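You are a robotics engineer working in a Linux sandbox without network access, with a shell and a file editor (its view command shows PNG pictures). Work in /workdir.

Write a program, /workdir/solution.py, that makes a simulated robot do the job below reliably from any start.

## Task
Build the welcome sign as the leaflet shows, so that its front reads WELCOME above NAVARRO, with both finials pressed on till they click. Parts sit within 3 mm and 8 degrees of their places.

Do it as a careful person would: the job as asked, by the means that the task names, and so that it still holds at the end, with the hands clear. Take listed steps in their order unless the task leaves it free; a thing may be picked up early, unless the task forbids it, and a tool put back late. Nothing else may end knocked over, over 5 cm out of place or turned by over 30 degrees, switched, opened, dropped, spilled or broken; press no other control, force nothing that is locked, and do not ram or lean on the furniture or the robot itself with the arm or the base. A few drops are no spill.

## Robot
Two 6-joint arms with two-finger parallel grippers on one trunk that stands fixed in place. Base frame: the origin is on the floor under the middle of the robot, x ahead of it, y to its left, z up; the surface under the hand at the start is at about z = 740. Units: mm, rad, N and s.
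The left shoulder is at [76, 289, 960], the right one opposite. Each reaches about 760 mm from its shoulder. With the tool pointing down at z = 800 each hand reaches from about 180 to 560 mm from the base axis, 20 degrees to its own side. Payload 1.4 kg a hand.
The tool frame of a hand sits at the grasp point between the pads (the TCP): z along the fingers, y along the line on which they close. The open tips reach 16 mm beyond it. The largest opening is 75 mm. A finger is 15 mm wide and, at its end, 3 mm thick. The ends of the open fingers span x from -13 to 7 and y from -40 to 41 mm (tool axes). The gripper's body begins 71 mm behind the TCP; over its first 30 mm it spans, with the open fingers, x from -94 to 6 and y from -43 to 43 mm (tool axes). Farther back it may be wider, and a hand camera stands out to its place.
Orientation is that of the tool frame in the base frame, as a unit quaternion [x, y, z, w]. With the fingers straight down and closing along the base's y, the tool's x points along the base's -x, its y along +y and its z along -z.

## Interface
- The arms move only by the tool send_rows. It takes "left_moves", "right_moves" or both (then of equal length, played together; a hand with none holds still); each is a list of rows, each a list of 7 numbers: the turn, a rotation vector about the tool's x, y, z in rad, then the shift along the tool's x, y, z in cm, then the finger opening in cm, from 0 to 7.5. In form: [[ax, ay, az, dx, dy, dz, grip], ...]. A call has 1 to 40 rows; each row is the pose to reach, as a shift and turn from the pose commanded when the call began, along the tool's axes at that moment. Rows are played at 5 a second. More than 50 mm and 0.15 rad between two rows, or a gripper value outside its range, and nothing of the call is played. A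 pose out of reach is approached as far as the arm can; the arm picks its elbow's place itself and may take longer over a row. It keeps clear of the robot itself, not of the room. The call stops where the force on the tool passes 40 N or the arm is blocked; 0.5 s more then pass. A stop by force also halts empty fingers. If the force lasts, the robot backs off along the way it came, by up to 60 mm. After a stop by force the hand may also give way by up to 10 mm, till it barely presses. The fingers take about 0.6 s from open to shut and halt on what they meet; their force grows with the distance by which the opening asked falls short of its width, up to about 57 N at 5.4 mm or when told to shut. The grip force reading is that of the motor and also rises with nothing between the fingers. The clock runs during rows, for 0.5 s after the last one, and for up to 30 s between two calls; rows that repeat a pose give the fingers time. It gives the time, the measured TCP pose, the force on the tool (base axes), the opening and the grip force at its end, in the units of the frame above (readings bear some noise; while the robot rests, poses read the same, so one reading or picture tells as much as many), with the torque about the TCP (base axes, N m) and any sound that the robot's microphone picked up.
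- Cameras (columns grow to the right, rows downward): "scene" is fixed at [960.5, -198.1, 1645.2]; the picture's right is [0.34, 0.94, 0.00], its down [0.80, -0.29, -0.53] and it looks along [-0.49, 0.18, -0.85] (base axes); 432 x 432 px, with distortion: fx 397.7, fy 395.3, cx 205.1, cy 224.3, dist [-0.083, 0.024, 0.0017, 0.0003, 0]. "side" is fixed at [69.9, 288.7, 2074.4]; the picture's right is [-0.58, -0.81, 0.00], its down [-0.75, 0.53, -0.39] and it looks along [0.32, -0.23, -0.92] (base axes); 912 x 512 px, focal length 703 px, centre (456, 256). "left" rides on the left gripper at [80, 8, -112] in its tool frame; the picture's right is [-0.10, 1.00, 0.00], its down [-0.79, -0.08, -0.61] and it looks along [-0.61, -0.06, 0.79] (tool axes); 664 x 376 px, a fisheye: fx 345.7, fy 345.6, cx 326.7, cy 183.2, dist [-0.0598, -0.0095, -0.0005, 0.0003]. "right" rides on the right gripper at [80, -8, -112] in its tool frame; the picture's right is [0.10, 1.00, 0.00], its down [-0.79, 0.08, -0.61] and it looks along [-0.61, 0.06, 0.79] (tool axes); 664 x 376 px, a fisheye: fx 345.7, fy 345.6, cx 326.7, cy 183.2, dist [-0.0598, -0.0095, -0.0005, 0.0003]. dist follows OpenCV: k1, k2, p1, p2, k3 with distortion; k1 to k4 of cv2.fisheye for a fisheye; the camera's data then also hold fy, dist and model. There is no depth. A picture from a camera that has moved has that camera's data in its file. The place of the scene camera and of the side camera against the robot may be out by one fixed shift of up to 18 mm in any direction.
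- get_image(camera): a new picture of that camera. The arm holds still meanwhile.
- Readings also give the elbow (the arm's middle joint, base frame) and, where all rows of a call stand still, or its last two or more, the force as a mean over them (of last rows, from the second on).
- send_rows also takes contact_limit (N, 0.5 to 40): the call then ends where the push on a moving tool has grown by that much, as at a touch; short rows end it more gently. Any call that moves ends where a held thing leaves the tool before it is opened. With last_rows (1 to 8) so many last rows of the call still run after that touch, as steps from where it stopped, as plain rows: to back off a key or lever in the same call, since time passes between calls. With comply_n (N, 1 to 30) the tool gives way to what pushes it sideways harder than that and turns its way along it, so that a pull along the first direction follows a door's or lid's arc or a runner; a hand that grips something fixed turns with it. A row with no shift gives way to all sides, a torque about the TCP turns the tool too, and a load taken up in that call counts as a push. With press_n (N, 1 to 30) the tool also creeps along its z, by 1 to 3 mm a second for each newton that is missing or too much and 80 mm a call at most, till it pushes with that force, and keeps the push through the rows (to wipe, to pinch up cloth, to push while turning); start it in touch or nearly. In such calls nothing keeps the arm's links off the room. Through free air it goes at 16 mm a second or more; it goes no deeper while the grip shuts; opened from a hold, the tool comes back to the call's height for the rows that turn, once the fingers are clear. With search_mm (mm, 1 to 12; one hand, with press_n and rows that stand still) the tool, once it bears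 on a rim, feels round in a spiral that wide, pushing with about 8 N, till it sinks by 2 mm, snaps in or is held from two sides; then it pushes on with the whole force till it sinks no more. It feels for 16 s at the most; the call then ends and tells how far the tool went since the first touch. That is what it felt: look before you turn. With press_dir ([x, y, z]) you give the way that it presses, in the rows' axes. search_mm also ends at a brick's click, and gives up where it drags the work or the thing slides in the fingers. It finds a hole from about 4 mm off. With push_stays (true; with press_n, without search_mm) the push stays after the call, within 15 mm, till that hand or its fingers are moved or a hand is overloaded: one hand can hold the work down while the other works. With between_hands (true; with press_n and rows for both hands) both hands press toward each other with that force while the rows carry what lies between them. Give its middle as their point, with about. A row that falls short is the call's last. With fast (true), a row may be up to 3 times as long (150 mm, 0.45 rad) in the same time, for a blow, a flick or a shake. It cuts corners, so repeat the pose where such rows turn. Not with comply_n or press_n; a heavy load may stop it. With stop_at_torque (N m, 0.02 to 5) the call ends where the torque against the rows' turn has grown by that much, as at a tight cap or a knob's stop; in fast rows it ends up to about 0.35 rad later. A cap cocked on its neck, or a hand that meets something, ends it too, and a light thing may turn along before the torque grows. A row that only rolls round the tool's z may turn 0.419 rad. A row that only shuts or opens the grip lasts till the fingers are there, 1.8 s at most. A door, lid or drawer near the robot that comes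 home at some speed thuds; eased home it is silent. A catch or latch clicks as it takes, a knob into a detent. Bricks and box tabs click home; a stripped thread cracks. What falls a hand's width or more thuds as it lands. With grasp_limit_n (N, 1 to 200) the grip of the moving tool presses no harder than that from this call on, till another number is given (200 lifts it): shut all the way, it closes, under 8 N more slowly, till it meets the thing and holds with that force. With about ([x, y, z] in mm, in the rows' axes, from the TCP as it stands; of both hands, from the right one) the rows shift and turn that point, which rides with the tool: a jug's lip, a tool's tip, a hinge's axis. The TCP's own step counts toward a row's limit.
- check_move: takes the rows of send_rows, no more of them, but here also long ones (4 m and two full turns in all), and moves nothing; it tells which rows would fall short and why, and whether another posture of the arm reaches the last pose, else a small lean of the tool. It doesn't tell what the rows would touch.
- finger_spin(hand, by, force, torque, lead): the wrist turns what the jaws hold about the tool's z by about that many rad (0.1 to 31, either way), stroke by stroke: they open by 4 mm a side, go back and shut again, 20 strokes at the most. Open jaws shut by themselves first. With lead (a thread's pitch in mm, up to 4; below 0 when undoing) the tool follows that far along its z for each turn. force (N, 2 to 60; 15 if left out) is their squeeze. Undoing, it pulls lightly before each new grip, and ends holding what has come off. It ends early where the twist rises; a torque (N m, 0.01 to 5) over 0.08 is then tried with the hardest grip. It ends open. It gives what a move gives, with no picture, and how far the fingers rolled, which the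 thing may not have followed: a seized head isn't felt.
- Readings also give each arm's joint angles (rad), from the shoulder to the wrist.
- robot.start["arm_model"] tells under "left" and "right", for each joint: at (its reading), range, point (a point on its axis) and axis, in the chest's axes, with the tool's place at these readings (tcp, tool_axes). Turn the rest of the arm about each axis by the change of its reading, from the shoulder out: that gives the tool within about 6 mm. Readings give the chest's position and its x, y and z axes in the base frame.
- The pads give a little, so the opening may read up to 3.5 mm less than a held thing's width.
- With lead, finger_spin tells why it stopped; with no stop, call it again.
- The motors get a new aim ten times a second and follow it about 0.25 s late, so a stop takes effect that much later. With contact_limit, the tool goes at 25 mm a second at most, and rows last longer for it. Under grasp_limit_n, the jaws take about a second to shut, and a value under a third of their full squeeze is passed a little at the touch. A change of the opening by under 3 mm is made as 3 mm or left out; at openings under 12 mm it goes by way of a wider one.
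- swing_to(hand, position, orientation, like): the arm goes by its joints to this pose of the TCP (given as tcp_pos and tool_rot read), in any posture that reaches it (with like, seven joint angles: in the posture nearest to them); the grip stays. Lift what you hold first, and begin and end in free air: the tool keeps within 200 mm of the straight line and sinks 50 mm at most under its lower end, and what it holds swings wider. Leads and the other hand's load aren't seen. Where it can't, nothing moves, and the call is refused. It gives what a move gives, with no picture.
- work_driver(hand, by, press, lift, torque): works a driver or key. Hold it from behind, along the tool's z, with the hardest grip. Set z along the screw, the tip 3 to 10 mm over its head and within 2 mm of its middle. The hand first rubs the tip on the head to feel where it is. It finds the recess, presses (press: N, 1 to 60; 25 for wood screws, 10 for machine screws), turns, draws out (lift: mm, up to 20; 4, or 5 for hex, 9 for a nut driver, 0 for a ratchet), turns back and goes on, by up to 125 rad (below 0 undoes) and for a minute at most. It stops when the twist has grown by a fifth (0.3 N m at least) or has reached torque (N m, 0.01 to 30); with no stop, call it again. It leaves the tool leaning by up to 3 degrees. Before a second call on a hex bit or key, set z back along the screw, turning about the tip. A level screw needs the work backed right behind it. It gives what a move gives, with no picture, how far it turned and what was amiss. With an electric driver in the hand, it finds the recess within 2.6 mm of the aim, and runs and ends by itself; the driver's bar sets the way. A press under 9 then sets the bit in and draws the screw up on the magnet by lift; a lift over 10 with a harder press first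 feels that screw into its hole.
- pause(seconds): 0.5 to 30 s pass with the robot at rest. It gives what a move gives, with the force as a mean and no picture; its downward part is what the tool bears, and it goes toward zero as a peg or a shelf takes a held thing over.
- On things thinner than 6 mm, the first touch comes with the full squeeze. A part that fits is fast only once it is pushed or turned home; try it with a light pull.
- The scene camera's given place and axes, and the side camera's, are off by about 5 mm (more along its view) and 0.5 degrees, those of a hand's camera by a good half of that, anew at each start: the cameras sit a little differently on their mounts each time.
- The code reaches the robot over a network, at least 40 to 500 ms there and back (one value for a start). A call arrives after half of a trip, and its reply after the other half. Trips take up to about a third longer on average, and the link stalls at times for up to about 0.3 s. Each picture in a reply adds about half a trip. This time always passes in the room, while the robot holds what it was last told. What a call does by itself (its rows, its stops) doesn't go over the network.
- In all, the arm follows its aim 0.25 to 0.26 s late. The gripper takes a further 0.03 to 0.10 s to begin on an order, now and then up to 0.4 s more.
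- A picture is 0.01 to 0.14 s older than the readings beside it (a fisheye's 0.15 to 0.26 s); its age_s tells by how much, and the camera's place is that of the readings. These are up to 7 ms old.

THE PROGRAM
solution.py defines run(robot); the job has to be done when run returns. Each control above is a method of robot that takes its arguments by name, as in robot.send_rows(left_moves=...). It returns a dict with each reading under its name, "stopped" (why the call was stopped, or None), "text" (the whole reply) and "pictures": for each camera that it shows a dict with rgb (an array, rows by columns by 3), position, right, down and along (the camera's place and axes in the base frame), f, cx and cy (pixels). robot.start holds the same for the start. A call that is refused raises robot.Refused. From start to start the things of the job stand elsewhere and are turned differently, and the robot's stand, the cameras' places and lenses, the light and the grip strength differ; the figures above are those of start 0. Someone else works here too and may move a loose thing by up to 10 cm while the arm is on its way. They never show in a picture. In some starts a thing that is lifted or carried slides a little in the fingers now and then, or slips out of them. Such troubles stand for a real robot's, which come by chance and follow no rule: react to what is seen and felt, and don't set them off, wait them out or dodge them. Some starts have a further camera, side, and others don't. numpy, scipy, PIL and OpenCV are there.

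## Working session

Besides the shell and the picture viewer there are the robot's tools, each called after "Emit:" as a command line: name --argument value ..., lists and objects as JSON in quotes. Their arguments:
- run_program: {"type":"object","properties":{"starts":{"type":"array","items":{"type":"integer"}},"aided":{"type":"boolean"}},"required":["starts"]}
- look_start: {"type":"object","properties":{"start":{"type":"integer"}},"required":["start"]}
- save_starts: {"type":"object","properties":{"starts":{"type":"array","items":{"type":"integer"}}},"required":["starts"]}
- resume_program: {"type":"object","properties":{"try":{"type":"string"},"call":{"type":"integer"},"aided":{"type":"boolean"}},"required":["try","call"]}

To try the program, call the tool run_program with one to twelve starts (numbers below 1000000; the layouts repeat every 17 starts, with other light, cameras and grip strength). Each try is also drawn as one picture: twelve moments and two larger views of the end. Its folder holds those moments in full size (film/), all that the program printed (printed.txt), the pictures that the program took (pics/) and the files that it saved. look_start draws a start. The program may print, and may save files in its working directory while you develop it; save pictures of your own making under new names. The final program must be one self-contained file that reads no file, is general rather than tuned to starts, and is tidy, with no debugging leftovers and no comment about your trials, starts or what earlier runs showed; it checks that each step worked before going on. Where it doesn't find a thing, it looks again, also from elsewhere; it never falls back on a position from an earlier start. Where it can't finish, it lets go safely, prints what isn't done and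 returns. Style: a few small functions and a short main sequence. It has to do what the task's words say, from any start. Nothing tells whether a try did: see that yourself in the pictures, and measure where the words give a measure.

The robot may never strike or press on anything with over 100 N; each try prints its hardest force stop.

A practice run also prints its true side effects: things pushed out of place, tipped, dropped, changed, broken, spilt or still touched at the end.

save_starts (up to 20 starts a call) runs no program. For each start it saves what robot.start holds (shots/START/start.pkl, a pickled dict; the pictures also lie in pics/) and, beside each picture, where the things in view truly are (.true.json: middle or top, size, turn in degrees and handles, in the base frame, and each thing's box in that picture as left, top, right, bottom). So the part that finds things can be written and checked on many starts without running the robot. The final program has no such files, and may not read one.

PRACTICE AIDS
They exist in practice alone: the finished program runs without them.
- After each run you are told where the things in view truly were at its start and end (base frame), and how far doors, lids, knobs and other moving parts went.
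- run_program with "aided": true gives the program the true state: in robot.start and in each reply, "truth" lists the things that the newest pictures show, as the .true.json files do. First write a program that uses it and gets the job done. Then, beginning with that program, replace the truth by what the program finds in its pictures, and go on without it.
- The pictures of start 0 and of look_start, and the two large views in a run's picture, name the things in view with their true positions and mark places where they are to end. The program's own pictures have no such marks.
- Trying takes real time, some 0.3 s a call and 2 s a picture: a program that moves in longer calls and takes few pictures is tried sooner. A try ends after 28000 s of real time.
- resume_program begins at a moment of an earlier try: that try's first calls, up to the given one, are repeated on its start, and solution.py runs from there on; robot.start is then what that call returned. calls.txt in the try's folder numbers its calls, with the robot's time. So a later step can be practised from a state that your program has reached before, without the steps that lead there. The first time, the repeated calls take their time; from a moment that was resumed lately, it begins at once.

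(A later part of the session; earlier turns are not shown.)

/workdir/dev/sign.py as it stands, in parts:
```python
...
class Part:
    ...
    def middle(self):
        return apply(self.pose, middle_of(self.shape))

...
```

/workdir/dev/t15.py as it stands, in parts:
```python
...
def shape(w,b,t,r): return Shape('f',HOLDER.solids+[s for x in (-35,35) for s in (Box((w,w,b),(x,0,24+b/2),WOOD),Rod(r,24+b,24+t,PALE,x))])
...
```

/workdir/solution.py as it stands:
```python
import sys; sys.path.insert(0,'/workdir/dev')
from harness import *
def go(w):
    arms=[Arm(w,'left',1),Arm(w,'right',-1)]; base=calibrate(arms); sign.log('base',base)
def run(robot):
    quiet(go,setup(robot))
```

Emit:
run_program --starts '[106,89,72,55,38,21,4,96,79,62,98,105]'

```text
start 106: the program ran to its end; ended at 82 s after 50 calls; force stops 0; side effects: none; picture: runs/047_start106/film.png
truly, at the start (base frame, mm): sign base middle [425.0, -18.0, 753.0], turned -93.0 degrees; sign post middle [585.0, 338.0, 808.0], turned -86.0 degrees; sign post middle [590.0, 268.0, 808.0], turned -86.0 degrees; letter rail middle [297.0, -21.0, 751.0], turned -94.0 degrees; letter block middle [304.0, -343.0, 763.0], turned -89.0 degrees; letter block middle [485.0, 238.0, 763.0], turned -127.0 degrees; letter block middle [225.0, -257.0, 763.0], turned -74.0 degrees; letter block middle [380.0, 276.0, 763.0], turned -86.0 degrees; letter block middle [557.0, -255.0, 763.0], turned -88.0 degrees; letter block middle [440.0, 224.0, 763.0], turned -78.0 degrees; letter block middle [430.0, -245.0, 763.0], turned -109.0 degrees; letter block middle [426.0, 348.0, 763.0], turned -118.0 degrees; letter block middle [479.0, -278.0, 763.0], turned -80.0 degrees; letter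 block middle [271.0, 289.0, 763.0], turned -83.0 degrees; letter block middle [554.0, 184.0, 763.0], turned -67.0 degrees; letter block middle [445.0, -329.0, 763.0], turned -94.0 degrees
truly, at the end (base frame, mm): sign base middle [425.0, -18.0, 753.0], turned -93.0 degrees; sign post middle [585.0, 338.0, 808.0], turned -86.0 degrees; sign post middle [590.0, 268.0, 808.0], turned -86.0 degrees; letter rail middle [297.0, -21.0, 751.0], turned -94.0 degrees; letter block middle [304.0, -343.0, 763.0], turned -89.0 degrees; letter block middle [485.0, 238.0, 763.0], turned -127.0 degrees; letter block middle [225.0, -257.0, 763.0], turned -74.0 degrees; letter block middle [380.0, 276.0, 763.0], turned -86.0 degrees; letter block middle [557.0, -255.0, 763.0], turned -88.0 degrees; letter block middle [440.0, 224.0, 763.0], turned -78.0 degrees; letter block middle [430.0, -245.0, 763.0], turned -109.0 degrees; letter block middle [426.0, 348.0, 763.0], turned -118.0 degrees; letter block middle [479.0, -278.0, 763.0], turned -80.0 degrees; letter block middle [271.0, 289.0, 763.0], turned -83.0 degrees; letter block middle [554.0, 184.0, 763.0], turned -67.0 degrees; letter block middle [445.0, -329.0, 763.0], turned -94.0 degrees
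[50 82s] calibration 10 10 [1.06 0.53 0.93 0.12 0.06 0.13] [2.08 1.57 2.36 0.31 0.34 0.41] [ 0.19 -0.3   0.77 -3.28  1.28 -1.61] [-0.66  0.16  0.74  0
[50 82s] base [429.1 -16.  766. ]/-92.7/0.0

start 89: the program ran to its end; ended at 78 s after 52 calls; force stops 0; side effects: none; picture: runs/047_start89/film.png
truly, at the start (base frame, mm): sign base middle [425.0, -18.0, 753.0], turned -93.0 degrees; sign post middle [585.0, 338.0, 808.0], turned -86.0 degrees; sign post middle [590.0, 268.0, 808.0], turned -86.0 degrees; letter rail middle [297.0, -21.0, 751.0], turned -94.0 degrees; letter block middle [304.0, -343.0, 763.0], turned -89.0 degrees; letter block middle [485.0, 238.0, 763.0], turned -127.0 degrees; letter block middle [225.0, -257.0, 763.0], turned -74.0 degrees; letter block middle [380.0, 276.0, 763.0], turned -86.0 degrees; letter block middle [557.0, -255.0, 763.0], turned -88.0 degrees; letter block middle [440.0, 224.0, 763.0], turned -78.0 degrees; letter block middle [430.0, -245.0, 763.0], turned -109.0 degrees; letter block middle [426.0, 348.0, 763.0], turned -118.0 degrees; letter block middle [479.0, -278.0, 763.0], turned -80.0 degrees; letter block middle [271.0, 289.0, 763.0], turned -83.0 degrees; letter block middle [554.0, 184.0, 763.0], turned -67.0 degrees; letter block middle [445.0, -329.0, 763.0], turned -94.0 degrees
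truly, at the end (base frame, mm): sign base middle [425.0, -18.0, 753.0], turned -93.0 degrees; sign post middle [585.0, 338.0, 808.0], turned -86.0 degrees; sign post middle [590.0, 268.0, 808.0], turned -86.0 degrees; letter rail middle [297.0, -21.0, 751.0], turned -94.0 degrees; letter block middle [304.0, -343.0, 763.0], turned -89.0 degrees; letter block middle [485.0, 238.0, 763.0], turned -127.0 degrees; letter block middle [225.0, -257.0, 763.0], turned -74.0 degrees; letter block middle [380.0, 276.0, 763.0], turned -86.0 degrees; letter block middle [557.0, -255.0, 763.0], turned -88.0 degrees; letter block middle [440.0, 224.0, 763.0], turned -78.0 degrees; letter block middle [430.0, -245.0, 763.0], turned -109.0 degrees; letter block middle [426.0, 348.0, 763.0], turned -118.0 degrees; letter block middle [479.0, -278.0, 763.0], turned -80.0 degrees; letter block middle [271.0, 289.0, 763.0], turned -83.0 degrees; letter block middle [554.0, 184.0, 763.0], turned -67.0 degrees; letter block middle [445.0, -329.0, 763.0], turned -94.0 degrees
[52 78s] calibration 10 10 [0.62 0.27 0.89 0.08 0.06 0.18] [2.79 0.8  2.91 0.33 0.35 0.4 ] [ 0.02 -0.16  0.72 -3.4   1.34 -1.92] [-0.45  0.22  0.83  0
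[52 78s] base [429.2 -16.  766. ]/-92.7/0.0

start 72: the program ran to its end; ended at 85 s after 50 calls; force stops 0; side effects: none; picture: runs/047_start72/film.png
truly, at the start (base frame, mm): sign base middle [425.0, -18.0, 753.0], turned -93.0 degrees; sign post middle [585.0, 338.0, 808.0], turned -86.0 degrees; sign post middle [590.0, 268.0, 808.0], turned -86.0 degrees; letter rail middle [297.0, -21.0, 751.0], turned -94.0 degrees; letter block middle [304.0, -343.0, 763.0], turned -89.0 degrees; letter block middle [485.0, 238.0, 763.0], turned -127.0 degrees; letter block middle [225.0, -257.0, 763.0], turned -74.0 degrees; letter block middle [380.0, 276.0, 763.0], turned -86.0 degrees; letter block middle [557.0, -255.0, 763.0], turned -88.0 degrees; letter block middle [440.0, 224.0, 763.0], turned -78.0 degrees; letter block middle [430.0, -245.0, 763.0], turned -109.0 degrees; letter block middle [426.0, 348.0, 763.0], turned -118.0 degrees; letter block middle [479.0, -278.0, 763.0], turned -80.0 degrees; letter block middle [271.0, 289.0, 763.0], turned -83.0 degrees; letter block middle [554.0, 184.0, 763.0], turned -67.0 degrees; letter block middle [445.0, -329.0, 763.0], turned -94.0 degrees
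truly, at the end (base frame, mm): sign base middle [425.0, -18.0, 753.0], turned -93.0 degrees; sign post middle [585.0, 338.0, 808.0], turned -86.0 degrees; sign post middle [590.0, 268.0, 808.0], turned -86.0 degrees; letter rail middle [297.0, -21.0, 751.0], turned -94.0 degrees; letter block middle [304.0, -343.0, 763.0], turned -89.0 degrees; letter block middle [485.0, 238.0, 763.0], turned -127.0 degrees; letter block middle [225.0, -257.0, 763.0], turned -74.0 degrees; letter block middle [380.0, 276.0, 763.0], turned -86.0 degrees; letter block middle [557.0, -255.0, 763.0], turned -88.0 degrees; letter block middle [440.0, 224.0, 763.0], turned -78.0 degrees; letter block middle [430.0, -245.0, 763.0], turned -109.0 degrees; letter block middle [426.0, 348.0, 763.0], turned -118.0 degrees; letter block middle [479.0, -278.0, 763.0], turned -80.0 degrees; letter block middle [271.0, 289.0, 763.0], turned -83.0 degrees; letter block middle [554.0, 184.0, 763.0], turned -67.0 degrees; letter block middle [445.0, -329.0, 763.0], turned -94.0 degrees
[50 85s] calibration 10 10 [0.78 0.47 1.29 0.09 0.06 0.08] [2.48 1.8  2.8  0.28 0.33 0.43] [ 0.05 -0.27  0.71 -3.28  1.39 -2.06] [-0.48  0.11  0.84  0
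[50 85s] base [428.8 -15.7 766. ]/-92.5/0.0

start 55: the program ran to its end; ended at 80 s after 52 calls; force stops 0; side effects: none; picture: runs/047_start55/film.png
truly, at the start (base frame, mm): sign base middle [425.0, -18.0, 753.0], turned -93.0 degrees; sign post middle [585.0, 338.0, 808.0], turned -86.0 degrees; sign post middle [590.0, 268.0, 808.0], turned -86.0 degrees; letter rail middle [297.0, -21.0, 751.0], turned -94.0 degrees; letter block middle [304.0, -343.0, 763.0], turned -89.0 degrees; letter block middle [485.0, 238.0, 763.0], turned -127.0 degrees; letter block middle [225.0, -257.0, 763.0], turned -74.0 degrees; letter block middle [380.0, 276.0, 763.0], turned -86.0 degrees; letter block middle [557.0, -255.0, 763.0], turned -88.0 degrees; letter block middle [440.0, 224.0, 763.0], turned -78.0 degrees; letter block middle [430.0, -245.0, 763.0], turned -109.0 degrees; letter block middle [426.0, 348.0, 763.0], turned -118.0 degrees; letter block middle [479.0, -278.0, 763.0], turned -80.0 degrees; letter block middle [271.0, 289.0, 763.0], turned -83.0 degrees; letter block middle [554.0, 184.0, 763.0], turned -67.0 degrees; letter block middle [445.0, -329.0, 763.0], turned -94.0 degrees
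truly, at the end (base frame, mm): sign base middle [425.0, -18.0, 753.0], turned -93.0 degrees; sign post middle [585.0, 338.0, 808.0], turned -86.0 degrees; sign post middle [590.0, 268.0, 808.0], turned -86.0 degrees; letter rail middle [297.0, -21.0, 751.0], turned -94.0 degrees; letter block middle [304.0, -343.0, 763.0], turned -89.0 degrees; letter block middle [485.0, 238.0, 763.0], turned -127.0 degrees; letter block middle [225.0, -257.0, 763.0], turned -74.0 degrees; letter block middle [380.0, 276.0, 763.0], turned -86.0 degrees; letter block middle [557.0, -255.0, 763.0], turned -88.0 degrees; letter block middle [440.0, 224.0, 763.0], turned -78.0 degrees; letter block middle [430.0, -245.0, 763.0], turned -109.0 degrees; letter block middle [426.0, 348.0, 763.0], turned -118.0 degrees; letter block middle [479.0, -278.0, 763.0], turned -80.0 degrees; letter block middle [271.0, 289.0, 763.0], turned -83.0 degrees; letter block middle [554.0, 184.0, 763.0], turned -67.0 degrees; letter block middle [445.0, -329.0, 763.0], turned -94.0 degrees
[52 80s] calibration 10 10 [0.92 0.54 1.32 0.11 0.1  0.12] [2.44 1.27 6.67 0.29 0.92 0.55] [ 0.06  0.01  0.75 -3.51  1.49 -1.97] [-0.5   0.26  0.65  0
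[52 80s] base [429.6 -15.5 766. ]/-92.5/0.0

start 38: the program ran to its end; ended at 80 s after 50 calls; force stops 0; side effects: none; picture: runs/047_start38/film.png
truly, at the start (base frame, mm): sign base middle [425.0, -18.0, 753.0], turned -93.0 degrees; sign post middle [585.0, 338.0, 808.0], turned -86.0 degrees; sign post middle [590.0, 268.0, 808.0], turned -86.0 degrees; letter rail middle [297.0, -21.0, 751.0], turned -94.0 degrees; letter block middle [304.0, -343.0, 763.0], turned -89.0 degrees; letter block middle [485.0, 238.0, 763.0], turned -127.0 degrees; letter block middle [225.0, -257.0, 763.0], turned -74.0 degrees; letter block middle [380.0, 276.0, 763.0], turned -86.0 degrees; letter block middle [557.0, -255.0, 763.0], turned -88.0 degrees; letter block middle [440.0, 224.0, 763.0], turned -78.0 degrees; letter block middle [430.0, -245.0, 763.0], turned -109.0 degrees; letter block middle [426.0, 348.0, 763.0], turned -118.0 degrees; letter block middle [479.0, -278.0, 763.0], turned -80.0 degrees; letter block middle [271.0, 289.0, 763.0], turned -83.0 degrees; letter block middle [554.0, 184.0, 763.0], turned -67.0 degrees; letter block middle [445.0, -329.0, 763.0], turned -94.0 degrees
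truly, at the end (base frame, mm): sign base middle [425.0, -18.0, 753.0], turned -93.0 degrees; sign post middle [585.0, 338.0, 808.0], turned -86.0 degrees; sign post middle [590.0, 268.0, 808.0], turned -86.0 degrees; letter rail middle [297.0, -21.0, 751.0], turned -94.0 degrees; letter block middle [304.0, -343.0, 763.0], turned -89.0 degrees; letter block middle [485.0, 238.0, 763.0], turned -127.0 degrees; letter block middle [225.0, -257.0, 763.0], turned -74.0 degrees; letter block middle [380.0, 276.0, 763.0], turned -86.0 degrees; letter block middle [557.0, -255.0, 763.0], turned -88.0 degrees; letter block middle [440.0, 224.0, 763.0], turned -78.0 degrees; letter block middle [430.0, -245.0, 763.0], turned -109.0 degrees; letter block middle [426.0, 348.0, 763.0], turned -118.0 degrees; letter block middle [479.0, -278.0, 763.0], turned -80.0 degrees; letter block middle [271.0, 289.0, 763.0], turned -83.0 degrees; letter block middle [554.0, 184.0, 763.0], turned -67.0 degrees; letter block middle [445.0, -329.0, 763.0], turned -94.0 degrees
[50 80s] calibration 10 10 [0.78 0.48 1.4  0.09 0.07 0.12] [2.19 1.92 3.69 0.43 0.67 0.45] [ 0.03 -0.28  0.65 -3.17  1.28 -2.29] [-0.45  0.11  0.76  0
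[50 80s] base [428.2 -15.7 766. ]/-92.5/0.0

start 21: the program ran to its end; ended at 86 s after 52 calls; force stops 0; side effects: none; picture: runs/047_start21/film.png
truly, at the start (base frame, mm): sign base middle [425.0, -18.0, 753.0], turned -93.0 degrees; sign post middle [585.0, 338.0, 808.0], turned -86.0 degrees; sign post middle [590.0, 268.0, 808.0], turned -86.0 degrees; letter rail middle [297.0, -21.0, 751.0], turned -94.0 degrees; letter block middle [304.0, -343.0, 763.0], turned -89.0 degrees; letter block middle [485.0, 238.0, 763.0], turned -127.0 degrees; letter block middle [225.0, -257.0, 763.0], turned -74.0 degrees; letter block middle [380.0, 276.0, 763.0], turned -86.0 degrees; letter block middle [557.0, -255.0, 763.0], turned -88.0 degrees; letter block middle [440.0, 224.0, 763.0], turned -78.0 degrees; letter block middle [430.0, -245.0, 763.0], turned -109.0 degrees; letter block middle [426.0, 348.0, 763.0], turned -118.0 degrees; letter block middle [479.0, -278.0, 763.0], turned -80.0 degrees; letter block middle [271.0, 289.0, 763.0], turned -83.0 degrees; letter block middle [554.0, 184.0, 763.0], turned -67.0 degrees; letter block middle [445.0, -329.0, 763.0], turned -94.0 degrees
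truly, at the end (base frame, mm): sign base middle [425.0, -18.0, 753.0], turned -93.0 degrees; sign post middle [585.0, 338.0, 808.0], turned -86.0 degrees; sign post middle [590.0, 268.0, 808.0], turned -86.0 degrees; letter rail middle [297.0, -21.0, 751.0], turned -94.0 degrees; letter block middle [304.0, -343.0, 763.0], turned -89.0 degrees; letter block middle [485.0, 238.0, 763.0], turned -127.0 degrees; letter block middle [225.0, -257.0, 763.0], turned -74.0 degrees; letter block middle [380.0, 276.0, 763.0], turned -86.0 degrees; letter block middle [557.0, -255.0, 763.0], turned -88.0 degrees; letter block middle [440.0, 224.0, 763.0], turned -78.0 degrees; letter block middle [430.0, -245.0, 763.0], turned -109.0 degrees; letter block middle [426.0, 348.0, 763.0], turned -118.0 degrees; letter block middle [479.0, -278.0, 763.0], turned -80.0 degrees; letter block middle [271.0, 289.0, 763.0], turned -83.0 degrees; letter block middle [554.0, 184.0, 763.0], turned -67.0 degrees; letter block middle [445.0, -329.0, 763.0], turned -94.0 degrees
[52 86s] calibration 10 10 [0.57 0.45 0.74 0.1  0.08 0.15] [2.11 1.19 3.09 0.33 0.28 0.44] [-0.04 -0.31  1.13 -3.58  1.42 -1.98] [-0.34  0.21  0.85  0
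[52 86s] base [428.2 -14.9 766. ]/-92.5/0.0

start 4: the program ran to its end; ended at 74 s after 52 calls; force stops 0; side effects: none; picture: runs/047_start4/film.png
truly, at the start (base frame, mm): sign base middle [425.0, -18.0, 753.0], turned -93.0 degrees; sign post middle [585.0, 338.0, 808.0], turned -86.0 degrees; sign post middle [590.0, 268.0, 808.0], turned -86.0 degrees; letter rail middle [297.0, -21.0, 751.0], turned -94.0 degrees; letter block middle [304.0, -343.0, 763.0], turned -89.0 degrees; letter block middle [485.0, 238.0, 763.0], turned -127.0 degrees; letter block middle [225.0, -257.0, 763.0], turned -74.0 degrees; letter block middle [380.0, 276.0, 763.0], turned -86.0 degrees; letter block middle [557.0, -255.0, 763.0], turned -88.0 degrees; letter block middle [440.0, 224.0, 763.0], turned -78.0 degrees; letter block middle [430.0, -245.0, 763.0], turned -109.0 degrees; letter block middle [426.0, 348.0, 763.0], turned -118.0 degrees; letter block middle [479.0, -278.0, 763.0], turned -80.0 degrees; letter block middle [271.0, 289.0, 763.0], turned -83.0 degrees; letter block middle [554.0, 184.0, 763.0], turned -67.0 degrees; letter block middle [445.0, -329.0, 763.0], turned -94.0 degrees
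truly, at the end (base frame, mm): sign base middle [425.0, -18.0, 753.0], turned -93.0 degrees; sign post middle [585.0, 338.0, 808.0], turned -86.0 degrees; sign post middle [590.0, 268.0, 808.0], turned -86.0 degrees; letter rail middle [297.0, -21.0, 751.0], turned -94.0 degrees; letter block middle [304.0, -343.0, 763.0], turned -89.0 degrees; letter block middle [485.0, 238.0, 763.0], turned -127.0 degrees; letter block middle [225.0, -257.0, 763.0], turned -74.0 degrees; letter block middle [380.0, 276.0, 763.0], turned -86.0 degrees; letter block middle [557.0, -255.0, 763.0], turned -88.0 degrees; letter block middle [440.0, 224.0, 763.0], turned -78.0 degrees; letter block middle [430.0, -245.0, 763.0], turned -109.0 degrees; letter block middle [426.0, 348.0, 763.0], turned -118.0 degrees; letter block middle [479.0, -278.0, 763.0], turned -80.0 degrees; letter block middle [271.0, 289.0, 763.0], turned -83.0 degrees; letter block middle [554.0, 184.0, 763.0], turned -67.0 degrees; letter block middle [445.0, -329.0, 763.0], turned -94.0 degrees
[52 74s] calibration 10 10 [0.68 0.53 0.82 0.08 0.08 0.1 ] [2.4  1.46 3.08 0.34 0.55 0.39] [-0.01 -0.3   0.93 -3.55  1.31 -1.67] [-0.41  0.05  0.67  0
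[52 74s] base [428.7 -16.2 766. ]/-92.6/0.0

start 96: the program ran to its end; ended at 79 s after 50 calls; force stops 0; side effects: none; picture: runs/047_start96/film.png
truly, at the start (base frame, mm): sign base middle [474.0, -74.0, 753.0], turned -89.0 degrees; sign post middle [690.0, 257.0, 808.0], turned -101.0 degrees; sign post middle [676.0, 188.0, 808.0], turned -101.0 degrees; letter rail middle [331.0, -89.0, 751.0], turned -100.0 degrees; letter block middle [527.0, -355.0, 763.0], turned -67.0 degrees; letter block middle [347.0, 294.0, 763.0], turned -63.0 degrees; letter block middle [389.0, -457.0, 763.0], turned -109.0 degrees; letter block middle [396.0, 262.0, 763.0], turned -113.0 degrees; letter block middle [581.0, -193.0, 763.0], turned -110.0 degrees; letter block middle [571.0, 160.0, 763.0], turned -93.0 degrees; letter block middle [294.0, -297.0, 763.0], turned -68.0 degrees; letter block middle [475.0, 355.0, 763.0], turned -79.0 degrees; letter block middle [416.0, -403.0, 763.0], turned -119.0 degrees; letter block middle [353.0, 235.0, 763.0], turned -98.0 degrees; letter block middle [396.0, 133.0, 763.0], turned -117.0 degrees; letter block middle [430.0, -337.0, 763.0], turned -56.0 degrees
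truly, at the end (base frame, mm): sign base middle [474.0, -74.0, 753.0], turned -89.0 degrees; sign post middle [690.0, 257.0, 808.0], turned -101.0 degrees; sign post middle [676.0, 188.0, 808.0], turned -101.0 degrees; letter rail middle [331.0, -89.0, 751.0], turned -100.0 degrees; letter block middle [527.0, -355.0, 763.0], turned -67.0 degrees; letter block middle [347.0, 294.0, 763.0], turned -63.0 degrees; letter block middle [389.0, -457.0, 763.0], turned -109.0 degrees; letter block middle [396.0, 262.0, 763.0], turned -113.0 degrees; letter block middle [581.0, -193.0, 763.0], turned -110.0 degrees; letter block middle [571.0, 160.0, 763.0], turned -93.0 degrees; letter block middle [294.0, -297.0, 763.0], turned -68.0 degrees; letter block middle [475.0, 355.0, 763.0], turned -79.0 degrees; letter block middle [416.0, -403.0, 763.0], turned -119.0 degrees; letter block middle [353.0, 235.0, 763.0], turned -98.0 degrees; letter block middle [396.0, 133.0, 763.0], turned -117.0 degrees; letter block middle [430.0, -337.0, 763.0], turned -56.0 degrees
[50 79s] calibration 10 10 [0.88 0.29 0.85 0.04 0.06 0.15] [2.71 0.93 3.79 0.41 0.35 0.31] [-0.   -0.2   0.45 -1.9   0.67 -0.09] [-0.51  0.18  0.66  2
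[50 79s] base [471.7 -72.4 766. ]/-89.4/0.0

start 79: the program ran to its end; ended at 86 s after 50 calls; force stops 0; side effects: none; picture: runs/047_start79/film.png
truly, at the start (base frame, mm): sign base middle [474.0, -74.0, 753.0], turned -89.0 degrees; sign post middle [690.0, 257.0, 808.0], turned -101.0 degrees; sign post middle [676.0, 188.0, 808.0], turned -101.0 degrees; letter rail middle [331.0, -89.0, 751.0], turned -100.0 degrees; letter block middle [527.0, -355.0, 763.0], turned -67.0 degrees; letter block middle [347.0, 294.0, 763.0], turned -63.0 degrees; letter block middle [389.0, -457.0, 763.0], turned -109.0 degrees; letter block middle [396.0, 262.0, 763.0], turned -113.0 degrees; letter block middle [581.0, -193.0, 763.0], turned -110.0 degrees; letter block middle [571.0, 160.0, 763.0], turned -93.0 degrees; letter block middle [294.0, -297.0, 763.0], turned -68.0 degrees; letter block middle [475.0, 355.0, 763.0], turned -79.0 degrees; letter block middle [416.0, -403.0, 763.0], turned -119.0 degrees; letter block middle [353.0, 235.0, 763.0], turned -98.0 degrees; letter block middle [396.0, 133.0, 763.0], turned -117.0 degrees; letter block middle [430.0, -337.0, 763.0], turned -56.0 degrees
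truly, at the end (base frame, mm): sign base middle [474.0, -74.0, 753.0], turned -89.0 degrees; sign post middle [690.0, 257.0, 808.0], turned -101.0 degrees; sign post middle [676.0, 188.0, 808.0], turned -101.0 degrees; letter rail middle [331.0, -89.0, 751.0], turned -100.0 degrees; letter block middle [527.0, -355.0, 763.0], turned -67.0 degrees; letter block middle [347.0, 294.0, 763.0], turned -63.0 degrees; letter block middle [389.0, -457.0, 763.0], turned -109.0 degrees; letter block middle [396.0, 262.0, 763.0], turned -113.0 degrees; letter block middle [581.0, -193.0, 763.0], turned -110.0 degrees; letter block middle [571.0, 160.0, 763.0], turned -93.0 degrees; letter block middle [294.0, -297.0, 763.0], turned -68.0 degrees; letter block middle [475.0, 355.0, 763.0], turned -79.0 degrees; letter block middle [416.0, -403.0, 763.0], turned -119.0 degrees; letter block middle [353.0, 235.0, 763.0], turned -98.0 degrees; letter block middle [396.0, 133.0, 763.0], turned -117.0 degrees; letter block middle [430.0, -337.0, 763.0], turned -56.0 degrees
[50 86s] calibration 10 10 [0.64 0.47 1.1  0.06 0.03 0.13] [2.85 1.55 3.08 0.36 0.35 0.31] [-0.08 -0.36  0.59 -1.87  0.71 -0.31] [-0.4   0.06  0.85  2
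[50 86s] base [471.1 -72.6 766. ]/-89.5/0.0

start 62: the program ran to its end; ended at 85 s after 50 calls; force stops 0; side effects: none; picture: runs/047_start62/film.png
truly, at the start (base frame, mm): sign base middle [474.0, -74.0, 753.0], turned -89.0 degrees; sign post middle [690.0, 257.0, 808.0], turned -101.0 degrees; sign post middle [676.0, 188.0, 808.0], turned -101.0 degrees; letter rail middle [331.0, -89.0, 751.0], turned -100.0 degrees; letter block middle [527.0, -355.0, 763.0], turned -67.0 degrees; letter block middle [347.0, 294.0, 763.0], turned -63.0 degrees; letter block middle [389.0, -457.0, 763.0], turned -109.0 degrees; letter block middle [396.0, 262.0, 763.0], turned -113.0 degrees; letter block middle [581.0, -193.0, 763.0], turned -110.0 degrees; letter block middle [571.0, 160.0, 763.0], turned -93.0 degrees; letter block middle [294.0, -297.0, 763.0], turned -68.0 degrees; letter block middle [475.0, 355.0, 763.0], turned -79.0 degrees; letter block middle [416.0, -403.0, 763.0], turned -119.0 degrees; letter block middle [353.0, 235.0, 763.0], turned -98.0 degrees; letter block middle [396.0, 133.0, 763.0], turned -117.0 degrees; letter block middle [430.0, -337.0, 763.0], turned -56.0 degrees
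truly, at the end (base frame, mm): sign base middle [474.0, -74.0, 753.0], turned -89.0 degrees; sign post middle [690.0, 257.0, 808.0], turned -101.0 degrees; sign post middle [676.0, 188.0, 808.0], turned -101.0 degrees; letter rail middle [331.0, -89.0, 751.0], turned -100.0 degrees; letter block middle [527.0, -355.0, 763.0], turned -67.0 degrees; letter block middle [347.0, 294.0, 763.0], turned -63.0 degrees; letter block middle [389.0, -457.0, 763.0], turned -109.0 degrees; letter block middle [396.0, 262.0, 763.0], turned -113.0 degrees; letter block middle [581.0, -193.0, 763.0], turned -110.0 degrees; letter block middle [571.0, 160.0, 763.0], turned -93.0 degrees; letter block middle [294.0, -297.0, 763.0], turned -68.0 degrees; letter block middle [475.0, 355.0, 763.0], turned -79.0 degrees; letter block middle [416.0, -403.0, 763.0], turned -119.0 degrees; letter block middle [353.0, 235.0, 763.0], turned -98.0 degrees; letter block middle [396.0, 133.0, 763.0], turned -117.0 degrees; letter block middle [430.0, -337.0, 763.0], turned -56.0 degrees
[50 85s] calibration 10 10 [0.43 0.41 0.69 0.06 0.05 0.14] [2.38 1.78 6.08 0.4  0.7  0.38] [-0.02 -0.59  0.69 -1.91  0.66  0.21] [-0.47  0.21  1.07  2
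[50 85s] base [470.9 -72.3 766. ]/-89.5/0.0

start 98: the program ran to its end; ended at 93 s after 50 calls; force stops 0; side effects: none; picture: runs/047_start98/film.png
truly, at the start (base frame, mm): sign base middle [493.0, 96.0, 753.0], turned -90.0 degrees; sign post middle [647.0, 456.0, 808.0], turned -106.0 degrees; sign post middle [627.0, 388.0, 808.0], turned -106.0 degrees; letter rail middle [394.0, 7.0, 751.0], turned -90.0 degrees; letter block middle [620.0, -277.0, 763.0], turned -87.0 degrees; letter block middle [480.0, 340.0, 763.0], turned -95.0 degrees; letter block middle [384.0, -241.0, 763.0], turned -113.0 degrees; letter block middle [329.0, 332.0, 763.0], turned -114.0 degrees; letter block middle [542.0, -117.0, 763.0], turned -125.0 degrees; letter block middle [623.0, 262.0, 763.0], turned -71.0 degrees; letter block middle [464.0, -146.0, 763.0], turned -126.0 degrees; letter block middle [501.0, 446.0, 763.0], turned -123.0 degrees; letter block middle [435.0, -245.0, 763.0], turned -71.0 degrees; letter block middle [431.0, 414.0, 763.0], turned -60.0 degrees; letter block middle [525.0, 332.0, 763.0], turned -78.0 degrees; letter block middle [646.0, -225.0, 763.0], turned -94.0 degrees
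truly, at the end (base frame, mm): sign base middle [493.0, 96.0, 753.0], turned -90.0 degrees; sign post middle [647.0, 456.0, 808.0], turned -106.0 degrees; sign post middle [627.0, 388.0, 808.0], turned -106.0 degrees; letter rail middle [394.0, 7.0, 751.0], turned -90.0 degrees; letter block middle [620.0, -277.0, 763.0], turned -87.0 degrees; letter block middle [480.0, 340.0, 763.0], turned -95.0 degrees; letter block middle [384.0, -241.0, 763.0], turned -113.0 degrees; letter block middle [329.0, 332.0, 763.0], turned -114.0 degrees; letter block middle [542.0, -117.0, 763.0], turned -125.0 degrees; letter block middle [623.0, 262.0, 763.0], turned -71.0 degrees; letter block middle [464.0, -146.0, 763.0], turned -126.0 degrees; letter block middle [501.0, 446.0, 763.0], turned -123.0 degrees; letter block middle [435.0, -245.0, 763.0], turned -71.0 degrees; letter block middle [431.0, 414.0, 763.0], turned -60.0 degrees; letter block middle [525.0, 332.0, 763.0], turned -78.0 degrees; letter block middle [646.0, -225.0, 763.0], turned -94.0 degrees
[50 93s] calibration 10 10 [0.47 0.65 0.68 0.09 0.06 0.14] [1.81 1.78 2.97 0.29 0.14 0.4 ] [-0.53 -0.18  0.77  1.22  1.56  1.58] [ 0.31  0.14  0.6   3
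[50 93s] base [482.1  96.9 766. ]/-90.3/0.0

start 105: the program ran to its end; ended at 78 s after 50 calls; force stops 0; side effects: none; picture: runs/047_start105/film.png
truly, at the start (base frame, mm): sign base middle [518.0, -51.0, 753.0], turned -94.0 degrees; sign post middle [567.0, 251.0, 808.0], turned -97.0 degrees; sign post middle [558.0, 182.0, 808.0], turned -97.0 degrees; letter rail middle [337.0, -97.0, 751.0], turned -102.0 degrees; letter block middle [583.0, -372.0, 763.0], turned -100.0 degrees; letter block middle [434.0, 279.0, 763.0], turned -109.0 degrees; letter block middle [330.0, -460.0, 763.0], turned -110.0 degrees; letter block middle [275.0, 141.0, 763.0], turned -55.0 degrees; letter block middle [428.0, -291.0, 763.0], turned -78.0 degrees; letter block middle [437.0, 197.0, 763.0], turned -86.0 degrees; letter block middle [258.0, -282.0, 763.0], turned -74.0 degrees; letter block middle [374.0, 379.0, 763.0], turned -117.0 degrees; letter block middle [398.0, -348.0, 763.0], turned -90.0 degrees; letter block middle [297.0, 307.0, 763.0], turned -105.0 degrees; letter block middle [485.0, 236.0, 763.0], turned -66.0 degrees; letter block middle [526.0, -309.0, 763.0], turned -122.0 degrees
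truly, at the end (base frame, mm): sign base middle [518.0, -51.0, 753.0], turned -94.0 degrees; sign post middle [567.0, 251.0, 808.0], turned -97.0 degrees; sign post middle [558.0, 182.0, 808.0], turned -97.0 degrees; letter rail middle [337.0, -97.0, 751.0], turned -102.0 degrees; letter block middle [583.0, -372.0, 763.0], turned -100.0 degrees; letter block middle [434.0, 279.0, 763.0], turned -109.0 degrees; letter block middle [330.0, -460.0, 763.0], turned -110.0 degrees; letter block middle [275.0, 141.0, 763.0], turned -55.0 degrees; letter block middle [428.0, -291.0, 763.0], turned -78.0 degrees; letter block middle [437.0, 197.0, 763.0], turned -86.0 degrees; letter block middle [258.0, -282.0, 763.0], turned -74.0 degrees; letter block middle [374.0, 379.0, 763.0], turned -117.0 degrees; letter block middle [398.0, -348.0, 763.0], turned -90.0 degrees; letter block middle [297.0, 307.0, 763.0], turned -105.0 degrees; letter block middle [485.0, 236.0, 763.0], turned -66.0 degrees; letter block middle [526.0, -309.0, 763.0], turned -122.0 degrees
[50 78s] calibration 10 10 [0.56 0.35 0.57 0.06 0.05 0.08] [2.52 1.17 3.07 0.18 0.21 0.31] [-0.19 -0.07  0.47  1.32  0.73 -0.6 ] [ 0.08 -0.02  0.79  1
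[50 78s] base [510.2 -50.  766. ]/-93.4/0.0
```

```bash
cd /workdir/dev; cp final_solution.py ../solution.py; cp final_solution.py ../tmp/final_047.py; for f in $(ls -t *.py); do l=$(head -1 $f | cut -c1-140); case "$l" in \"*) echo "$f: $l";; esac; done | head -40; grep -ln "class Fake\|class Mock\|synthetic\|random layout" *.py; ls ../shots | wc -l
```

```text
final_solution.py: """Builds the welcome sign: WELCOME on the rail above NAVARRO on the base.
sign.py: """Builds the welcome sign: WELCOME on the rail above NAVARRO on the base.
t71.py: "in-hand finial views with a final hold: collar cover and edge share at the pose as taken"
t66.py: "routes chosen at all checkpoints, with and without the cost of the body's room"
q.py: "python3 q.py run:call[:before[:after]] ... : raw pictures around a call of a self-contained run"
ends2.py: "last two inspection views of each start of a run, and the calls at which the arms were parked"
unused.py: "names that are defined but never read; locals that are never read"
t62.py: "first miss of each block placement"
harness.py: "development wrapper: logging, call counting, saved views"
t56.py: "offline look_into after a loss: run checkpoint name index x y z views..."
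t55.py: "offline survey after a loss: run checkpoint shape first_view last_view"
t49.py: "replays sight_host on all line-up and check views of logged runs: old against new, and slot-off shares"
old_sign.py: """Builds the welcome sign: WELCOME on the rail above NAVARRO on the base.
t48.py: "replay of base fits on the raw pictures of a self-contained run, with the calibration of a logged run of the same start"
p.py: "python3 p.py run n1 n2 ... | n -count: montage of a run's raw pictures"
t47.py: "replays check_seat on the last letter and the inspections"
t46.py: "collar cover in finial sights"
ends.py: "last inspection view of each start of a run"
t16.py: "offline first survey pass"
t43.py: "in-hand slides seen in logs: every sight of the held part after the first"
t42.py: "finial fits with several RIM"
t37.py: "colour samples per material -> tmp/col_<run>.pkl"
t35.py: "offline look_into: run checkpoint first_view shape"
t34.py: "planner coverage for fallen parts: t34.py kind count"
t33.py: "insertion statistics"
final.py: "writes dev/final_solution.py: sign.py without its development logging"
vz.py: "python3 vz.py run n count [scale]: zoomed montage round the fingertips"
v.py: "python3 v.py run n1 n2 ... : montage of logged views"
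t17.py: "dry run of the planner"
17
```

```bash
cd /workdir/dev; sed -n 1,140p ../src/20_parts.py
```

```text
# ---------------------------------------------------------------- the parts

OUTLINE, CREASE, HOLE = range(3)
WHITE, WOOD, PALE, BRASS, GREEN, BLACK = range(6)
PITCH, SLOT, SLOT_DEPTH, POST_X, ROW_Y = 38.0, (32.8, 16.8), 12.0, 150.0, 34.0
TENON, SHOULDER, POST_TOP, PIN, PIN_END = 15.0, 81.0, 116.0, 4.9, 13.0
BALL, BALL_Z, COLLAR, COLLAR_Z = 12.2, 25.0, 10.8, 12.0
FINGER = ((16, -2, 3), (0, -15, 5.7), (-11, -22, 7.6), (-45, -45, 23), (-72, -70, 36))  # z, back edge's x, thickness


def edge_rows(points, along, inward, kind, colour):
    """Edge samples as rows: point, direction, way into the face beside it, kind, colour of that face."""
    rows = np.empty((len(points), 11))
    rows[:, :3], rows[:, 3:6], rows[:, 6:9], rows[:, 9], rows[:, 10] = points, along, inward, kind, colour
    return rows


def line(a, b, inward, kind, colour, gap=3.0):
    a, b = np.array(a, float), np.array(b, float)
    length = np.linalg.norm(b - a)
    share = np.linspace(1.5 / length, 1 - 1.5 / length, int(np.clip(length / gap, 3, 45)))
    return edge_rows(a + share[:, None] * (b - a), (b - a) / length, inward, kind, colour)


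def circle(count):
    angle = np.arange(count) * 2 * np.pi / count
    return np.c_[np.cos(angle), np.sin(angle), 0 * angle], np.c_[-np.sin(angle), np.cos(angle), 0 * angle]


def skin(centre, half, gap):
    """Points on the surface of a box."""
    grid = np.array(list(itertools.product(*(np.linspace(-1, 1, int(2 * h / gap) + 2) for h in half))))
    return centre + grid[np.abs(grid).max(1) == 1] * half


def outside(beyond):
    """The distance from a solid, given how far points lie beyond its faces along each axis; below 0 within it."""
    return np.linalg.norm(np.maximum(beyond, 0), axis=-1) + np.minimum(beyond.max(-1), 0)


class Box:
    def __init__(self, size, centre, colour):
        self.half, self.centre, self.colour = np.array(size) / 2, np.array(centre, float), colour
        self.points = skin(self.centre, self.half, 14)

    def distances(self, points):
        return outside(np.abs(points - self.centre) - self.half)

    def edges(self, eye):
        rows = []
        for (i, j), si, sj in itertools.product(((0, 1), (0, 2), (1, 2)), (-1, 1), (-1, 1)):
            one, other, along = np.eye(3)[i] * si, np.eye(3)[j] * sj, np.eye(3)[3 - i - j] * self.half
            middle = self.centre + (one + other) * self.half
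            facing = unit(eye - middle) @ np.c_[one, other]
            if facing.max() > 0 and not 0 < facing.min() < 0.08:
                inward = -other if facing[0] > facing[1] else -one
                rows.append(line(middle - along, middle + along, inward, int(facing.min() > 0), self.colour))
        return np.vstack(rows)


class Rod:
    """A cylinder along z."""

    def __init__(self, radius, low, high, colour):
        self.radius, self.colour = radius, colour
        self.half = np.array([0.7 * radius, 0.7 * radius, (high - low) / 2])
        self.centre = np.array([0, 0, (low + high) / 2])
        self.points = np.vstack([circle(8)[0] * radius + [0, 0, z] for z in np.linspace(low, high, 3)])

    def distances(self, points):
        x, y, z = np.moveaxis(points - self.centre, -1, 0)
        return outside(np.stack([np.hypot(x, y) - self.radius, np.abs(z) - self.half[2]], -1))

    def edges(self, eye):
        eye, up = eye - self.centre, self.half * [0, 0, 1]
        out, along = circle(20)
        near = (unit(eye - out * self.radius) * out).sum(1)
        rows = []
        for end in (-up, up):
            cap_seen = (eye - end) @ end > 0
            keep = (near < -0.2) if cap_seen else (near > 0.2)
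            inward = -out[keep] if cap_seen else -unit(end)
            rows.append(edge_rows(self.centre + end + out[keep] * self.radius, along[keep], inward, OUTLINE, self.colour))
        spread = np.arccos(min(self.radius / max(np.hypot(*eye[:2]), 1e-6), 1))
        for angle in np.arctan2(eye[1], eye[0]) + np.array([-spread, spread]):
            rim = np.array([np.cos(angle), np.sin(angle), 0]) * self.radius
            rows.append(line(self.centre + rim - up, self.centre + rim + up, -unit(rim), OUTLINE, self.colour, 2))
        return np.vstack(rows)


class Ball:
    def __init__(self, radius, z, colour):
        self.radius, self.colour = radius, colour
        self.half, self.centre = np.full(3, 0.62 * radius), np.array([0, 0, z])
        self.points = self.centre + unit(skin(0, np.ones(3), 2)) * radius

    def distances(self, points):
        return np.linalg.norm(points - self.centre, axis=-1) - self.radius

    def edges(self, eye):
        way = unit(eye - self.centre)
        first = unit(np.cross(way, [0.3, 0.5, 0.8]))
        out, along = (v @ np.array([first, np.cross(way, first), way]) for v in circle(48))
        return edge_rows(self.centre + out * self.radius, along, -out, OUTLINE, self.colour)[out[:, 2] > -0.33]


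def square_hole(x, y, size):
    corners = np.array([(-1, -1, 0), (1, -1, 0), (1, 1, 0), (-1, 1, 0)]) * [*size, 0] / 2 + [x, y, 0]
    return np.vstack([line(a, b, unit((a + b) / 2 - [x, y, 0]), HOLE, WOOD)
                      for a, b in zip(corners, np.roll(corners, -1, 0))])


def round_hole(x, radius):
    out, along = circle(16)
    return edge_rows(out * radius + [x, 0, 0], along, out, HOLE, WOOD)


class Shape:
    """A part's solids and the holes in its top. x runs along the rows, y to the sign's back, z up.

    A picture of the part shows at least the share least of its edges.
    """

    def __init__(self, name, solids, holes=(), symmetry=1, least=0.58):
        self.name, self.solids, self.holes, self.least = name, solids, list(holes), least
        self.points = np.vstack([solid.points for solid in solids])
        self.turns = np.array([turn(z=360 * i / symmetry) for i in range(symmetry)])

    def edges(self, eye):
        return np.vstack([solid.edges(eye) for solid in self.solids] + (self.holes if eye[2] > 0 else []))


class Fingers:
    """The outer edges and the ends of the wide open fingers, in the tool frame."""
    solids = []

    def edges(self, eye):
        rows = []
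        for s in (-1, 1):
            end, knee, root = np.array([(6.5, 40.5, 15), (6.7, 45, -11.3), (7.1, 50.8, -26)]) * [1, s, 1]
```

```bash
cd /workdir/dev; cat t17.py; ls ../shots; python3 - <<'E'
import json,glob
fs=glob.glob('/workdir/shots/0/pics/*.true.json')+glob.glob('/workdir/shots/0/*.true.json'); print(fs)
d=json.load(open(fs[0])); print(str(d)[:1500])
E
python3 - <<'E'
from harness import *
for s in range(89,98):
    n,scene=pickle.load(open(sorted(glob.glob(f'/workdir/runs/045_start{s}/s*.pkl'))[0],'rb'))
    print(s,n,[(p.shape.name,p.middle[:2].round().tolist()) for p in scene.parts if p.shape is not BLOCK], scene.arms[0].error.round(1)[:11])
E
```

```text
"dry run of the planner"
from harness import *
import sys
ims=[]
def desc(r): return f"{r.part}:{r.arm.name[0]}{180-tilt(r.start@r.hold.grip):.0f}"+("" if r.arrives and r.aimed else f">({r.end[0,3]:.0f},{r.end[1,3]:.0f},{heading(r.end):.0f})")
for k in sys.argv[1:]:
    scene=pickle.load(open(f'/workdir/tmp/scene{k}.pkl','rb')); out=[]; t=time.time()
    passed=base_move(scene); ims.append(top_view(scene,passed[-1:]))
    while True:
        passed=base_move(scene); w=in_the_way(scene,passed)
        r=next(filter(None,(route_aside(scene,p,passed) for p in w)),None)
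        if r: out.append(desc(r)); r.part.put(r.end); continue
        if passed and not w:
            r=Route(scene,scene.base,passed[-1].pose)
            if r: out.append(desc(r)+fmt(r.end)); scene.base.put(r.end)
            else: out.append('NO DRAG')
        elif w: out.append('BLOCKED')
        break
    ims.append(top_view(scene))
    for shape,letter,host,local in STEPS:
        host=scene.all(host)[0]
        for _ in range(5):
            loose=sorted((p for p in scene.all(shape) if p.letter==letter and not p.host),key=lambda p:-p.middle[1])
            r=loose and route_to(scene,loose,host.pose@local)
            if not r: out.append(f'STUCK {shape.name}{letter}[{len(loose)}]'); break
            out.append(desc(r)); r.part.put(r.end,host if r.arrives else None)
            if r.arrives: break
    print(k,f'{time.time()-t:.1f}s',' '.join(out).replace('letter ',''))
mont(ims,2,'/workdir/tmp/a.png',scale=.7)
0
1
10
11
12
13
14
15
16
2
3
4
5
6
7
8
9
['/workdir/shots/0/pics/000_side.true.json', '/workdir/shots/0/pics/000_scene.true.json', '/workdir/shots/0/pics/000_right.true.json', '/workdir/shots/0/pics/000_left.true.json']
{'time_s': 0.0, 'things': [{'name': 'sign base', 'centre': [576.0, 4.0, 753.0], 'size': [344.0, 116.0, 26.0], 'yaw': -97.0, 'tilt': 0, 'foot_top_z': [740.0, 766.0], 'box': [334, 185, 510, 309]}, {'name': 'sign post', 'centre': [619.0, 319.0, 808.0], 'size': [24.0, 24.0, 118.0], 'yaw': -104.0, 'tilt': 0, 'foot_top_z': [749.0, 867.0], 'box': [261, 292, 284, 319]}, {'name': 'sign post', 'centre': [602.0, 251.0, 808.0], 'size': [24.0, 24.0, 118.0], 'yaw': -104.0, 'tilt': 0, 'foot_top_z': [749.0, 867.0], 'box': [297, 279, 319, 306]}, {'name': 'letter rail', 'centre': [365.0, -38.0, 751.0], 'size': [344.0, 32.0, 22.0], 'yaw': -82.0, 'tilt': 0, 'foot_top_z':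 [740.0, 762.0], 'box': [466, 252, 567, 359]}, {'name': 'letter block', 'centre': [603.0, -322.0, 763.0], 'size': [32.0, 16.0, 46.0], 'yaw': -83.0, 'tilt': 0, 'foot_top_z': [740.0, 786.0], 'box': [532, 142, 548, 166]}, {'name': 'letter block', 'centre': [514.0, 339.0, 763.0], 'size': [32.0, 16.0, 46.0], 'yaw': -91.0, 'tilt': 0, 'foot_top_z': [740.0, 786.0], 'box': [284, 350, 307, 371]}, {'name': 'letter block', 'centre': [373.0, -401.0, 763.0], 'size': [32.0, 16.0, 46.0], 'yaw': -73.0, 'tilt': 0, 'foot_top_z': [740.0, 786.0], 'box': [630, 201, 649, 225]}, {'name': 'letter block', 'centre': [320.0, 264.0, 763.0], 'size': [32.0, 16.0, 46.0], 'yaw': -58.0, 'tilt': 0, 'foot_top_z': [740.0, 786.0], 'box': [376, 410, 393, 433]}, {'name': 'letter block', 'centre': [454.0, -175.0, 763.0], 'size': [32.0, 16.0, 46.0], 'yaw': -63.0, 'tilt':
89 82 [('base', [427.0, -17.0]), ('rail', [295.0, -16.0]), ('holder', [590.0, 307.0]), ('finial', [498.0, -352.0]), ('finial', [543.0, -157.0]), ('post', [585.0, 341.0]), ('post', [589.0, 272.0])] [ 0.1 -0.2  0.8 -3.4  1.4 -2.   0.3  0.2 -9.2 -1.2  2.9]
90 86 [('base', [562.0, 112.0]), ('rail', [419.0, 35.0]), ('holder', [783.0, 375.0]), ('finial', [656.0, -243.0]), ('finial', [631.0, -98.0]), ('post', [766.0, 405.0]), ('post', [802.0, 344.0])] [ 0.3 -0.2  0.7 -2.6 -1.5 -2.   0.2  0.  -4.1  1.2  3.4]
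91 80 [('base', [532.0, 105.0]), ('rail', [364.0, 15.0]), ('holder', [718.0, 372.0]), ('finial', [555.0, -232.0]), ('finial', [611.0, -158.0]), ('post', [704.0, 405.0]), ('post', [732.0, 342.0])] [ 0.3 -0.   1.   0.8  0.4  1.3  0.1  0.1  5.1  0.2  2.8]
92 80 [('base', [562.0, 49.0]), ('rail', [388.0, 17.0]), ('holder', [600.0, 369.0]), ('finial', [661.0, -288.0]), ('finial', [585.0, -244.0]), ('post', [603.0, 406.0]), ('post', [598.0, 334.0])] [ 0.1 -0.3  0.2 -3.1 -0.6  1.9  0.2  0.  -5.6  0.5  1.8]
93 80 [('base', [600.0, 50.0]), ('rail', [443.0, 9.0]), ('holder', [639.0, 364.0]), ('finial', [679.0, -279.0]), ('finial', [688.0, -196.0]), ('post', [642.0, 399.0]), ('post', [637.0, 328.0])] [ 0.6  0.  -0.1  3.2 -1.5  2.1  0.1 -0.1  8.9  0.2 -1.9]
94 80 [('base', [556.0, 42.0]), ('rail', [355.0, 102.0]), ('holder', [602.0, 337.0]), ('finial', [597.0, -256.0]), ('finial', [614.0, -185.0]), ('post', [602.0, 371.0]), ('post', [596.0, 302.0])] [ 0.4  0.1  0.8  2.4  0.4  3.9  0.2  0.1  1.  -2.2  1.6]
95 86 [('base', [524.0, 111.0]), ('rail', [391.0, 2.0]), ('holder', [611.0, 397.0]), ('finial', [615.0, -186.0]), ('finial', [720.0, -126.0]), ('post', [616.0, 434.0]), ('post', [608.0, 362.0])] [ 0.3  0.  -0.1 -0.3  0.7  4.7  0.2  0.1 -1.7 -2.7  1.5]
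96 80 [('base', [471.0, -72.0]), ('rail', [322.0, -89.0]), ('holder', [681.0, 224.0]), ('finial', [575.0, -333.0]), ('finial', [608.0, -256.0]), ('post', [688.0, 258.0]), ('post', [668.0, 178.0])] [  0.1  -0.1   0.4  -1.9   0.6  -0.    0.1   0.2 -11.4   0.1   2.4]
97 80 [('base', [578.0, -14.0]), ('rail', [381.0, -54.0]), ('holder', [618.0, 321.0]), ('finial', [688.0, -364.0]), ('finial', [596.0, -263.0]), ('post', [639.0, 354.0]), ('post', [614.0, 286.0])] [ -0.2  -0.6   0.6  -4.6   0.8  -1.7   0.2   0.1 -15.    0.1   1.1]
```

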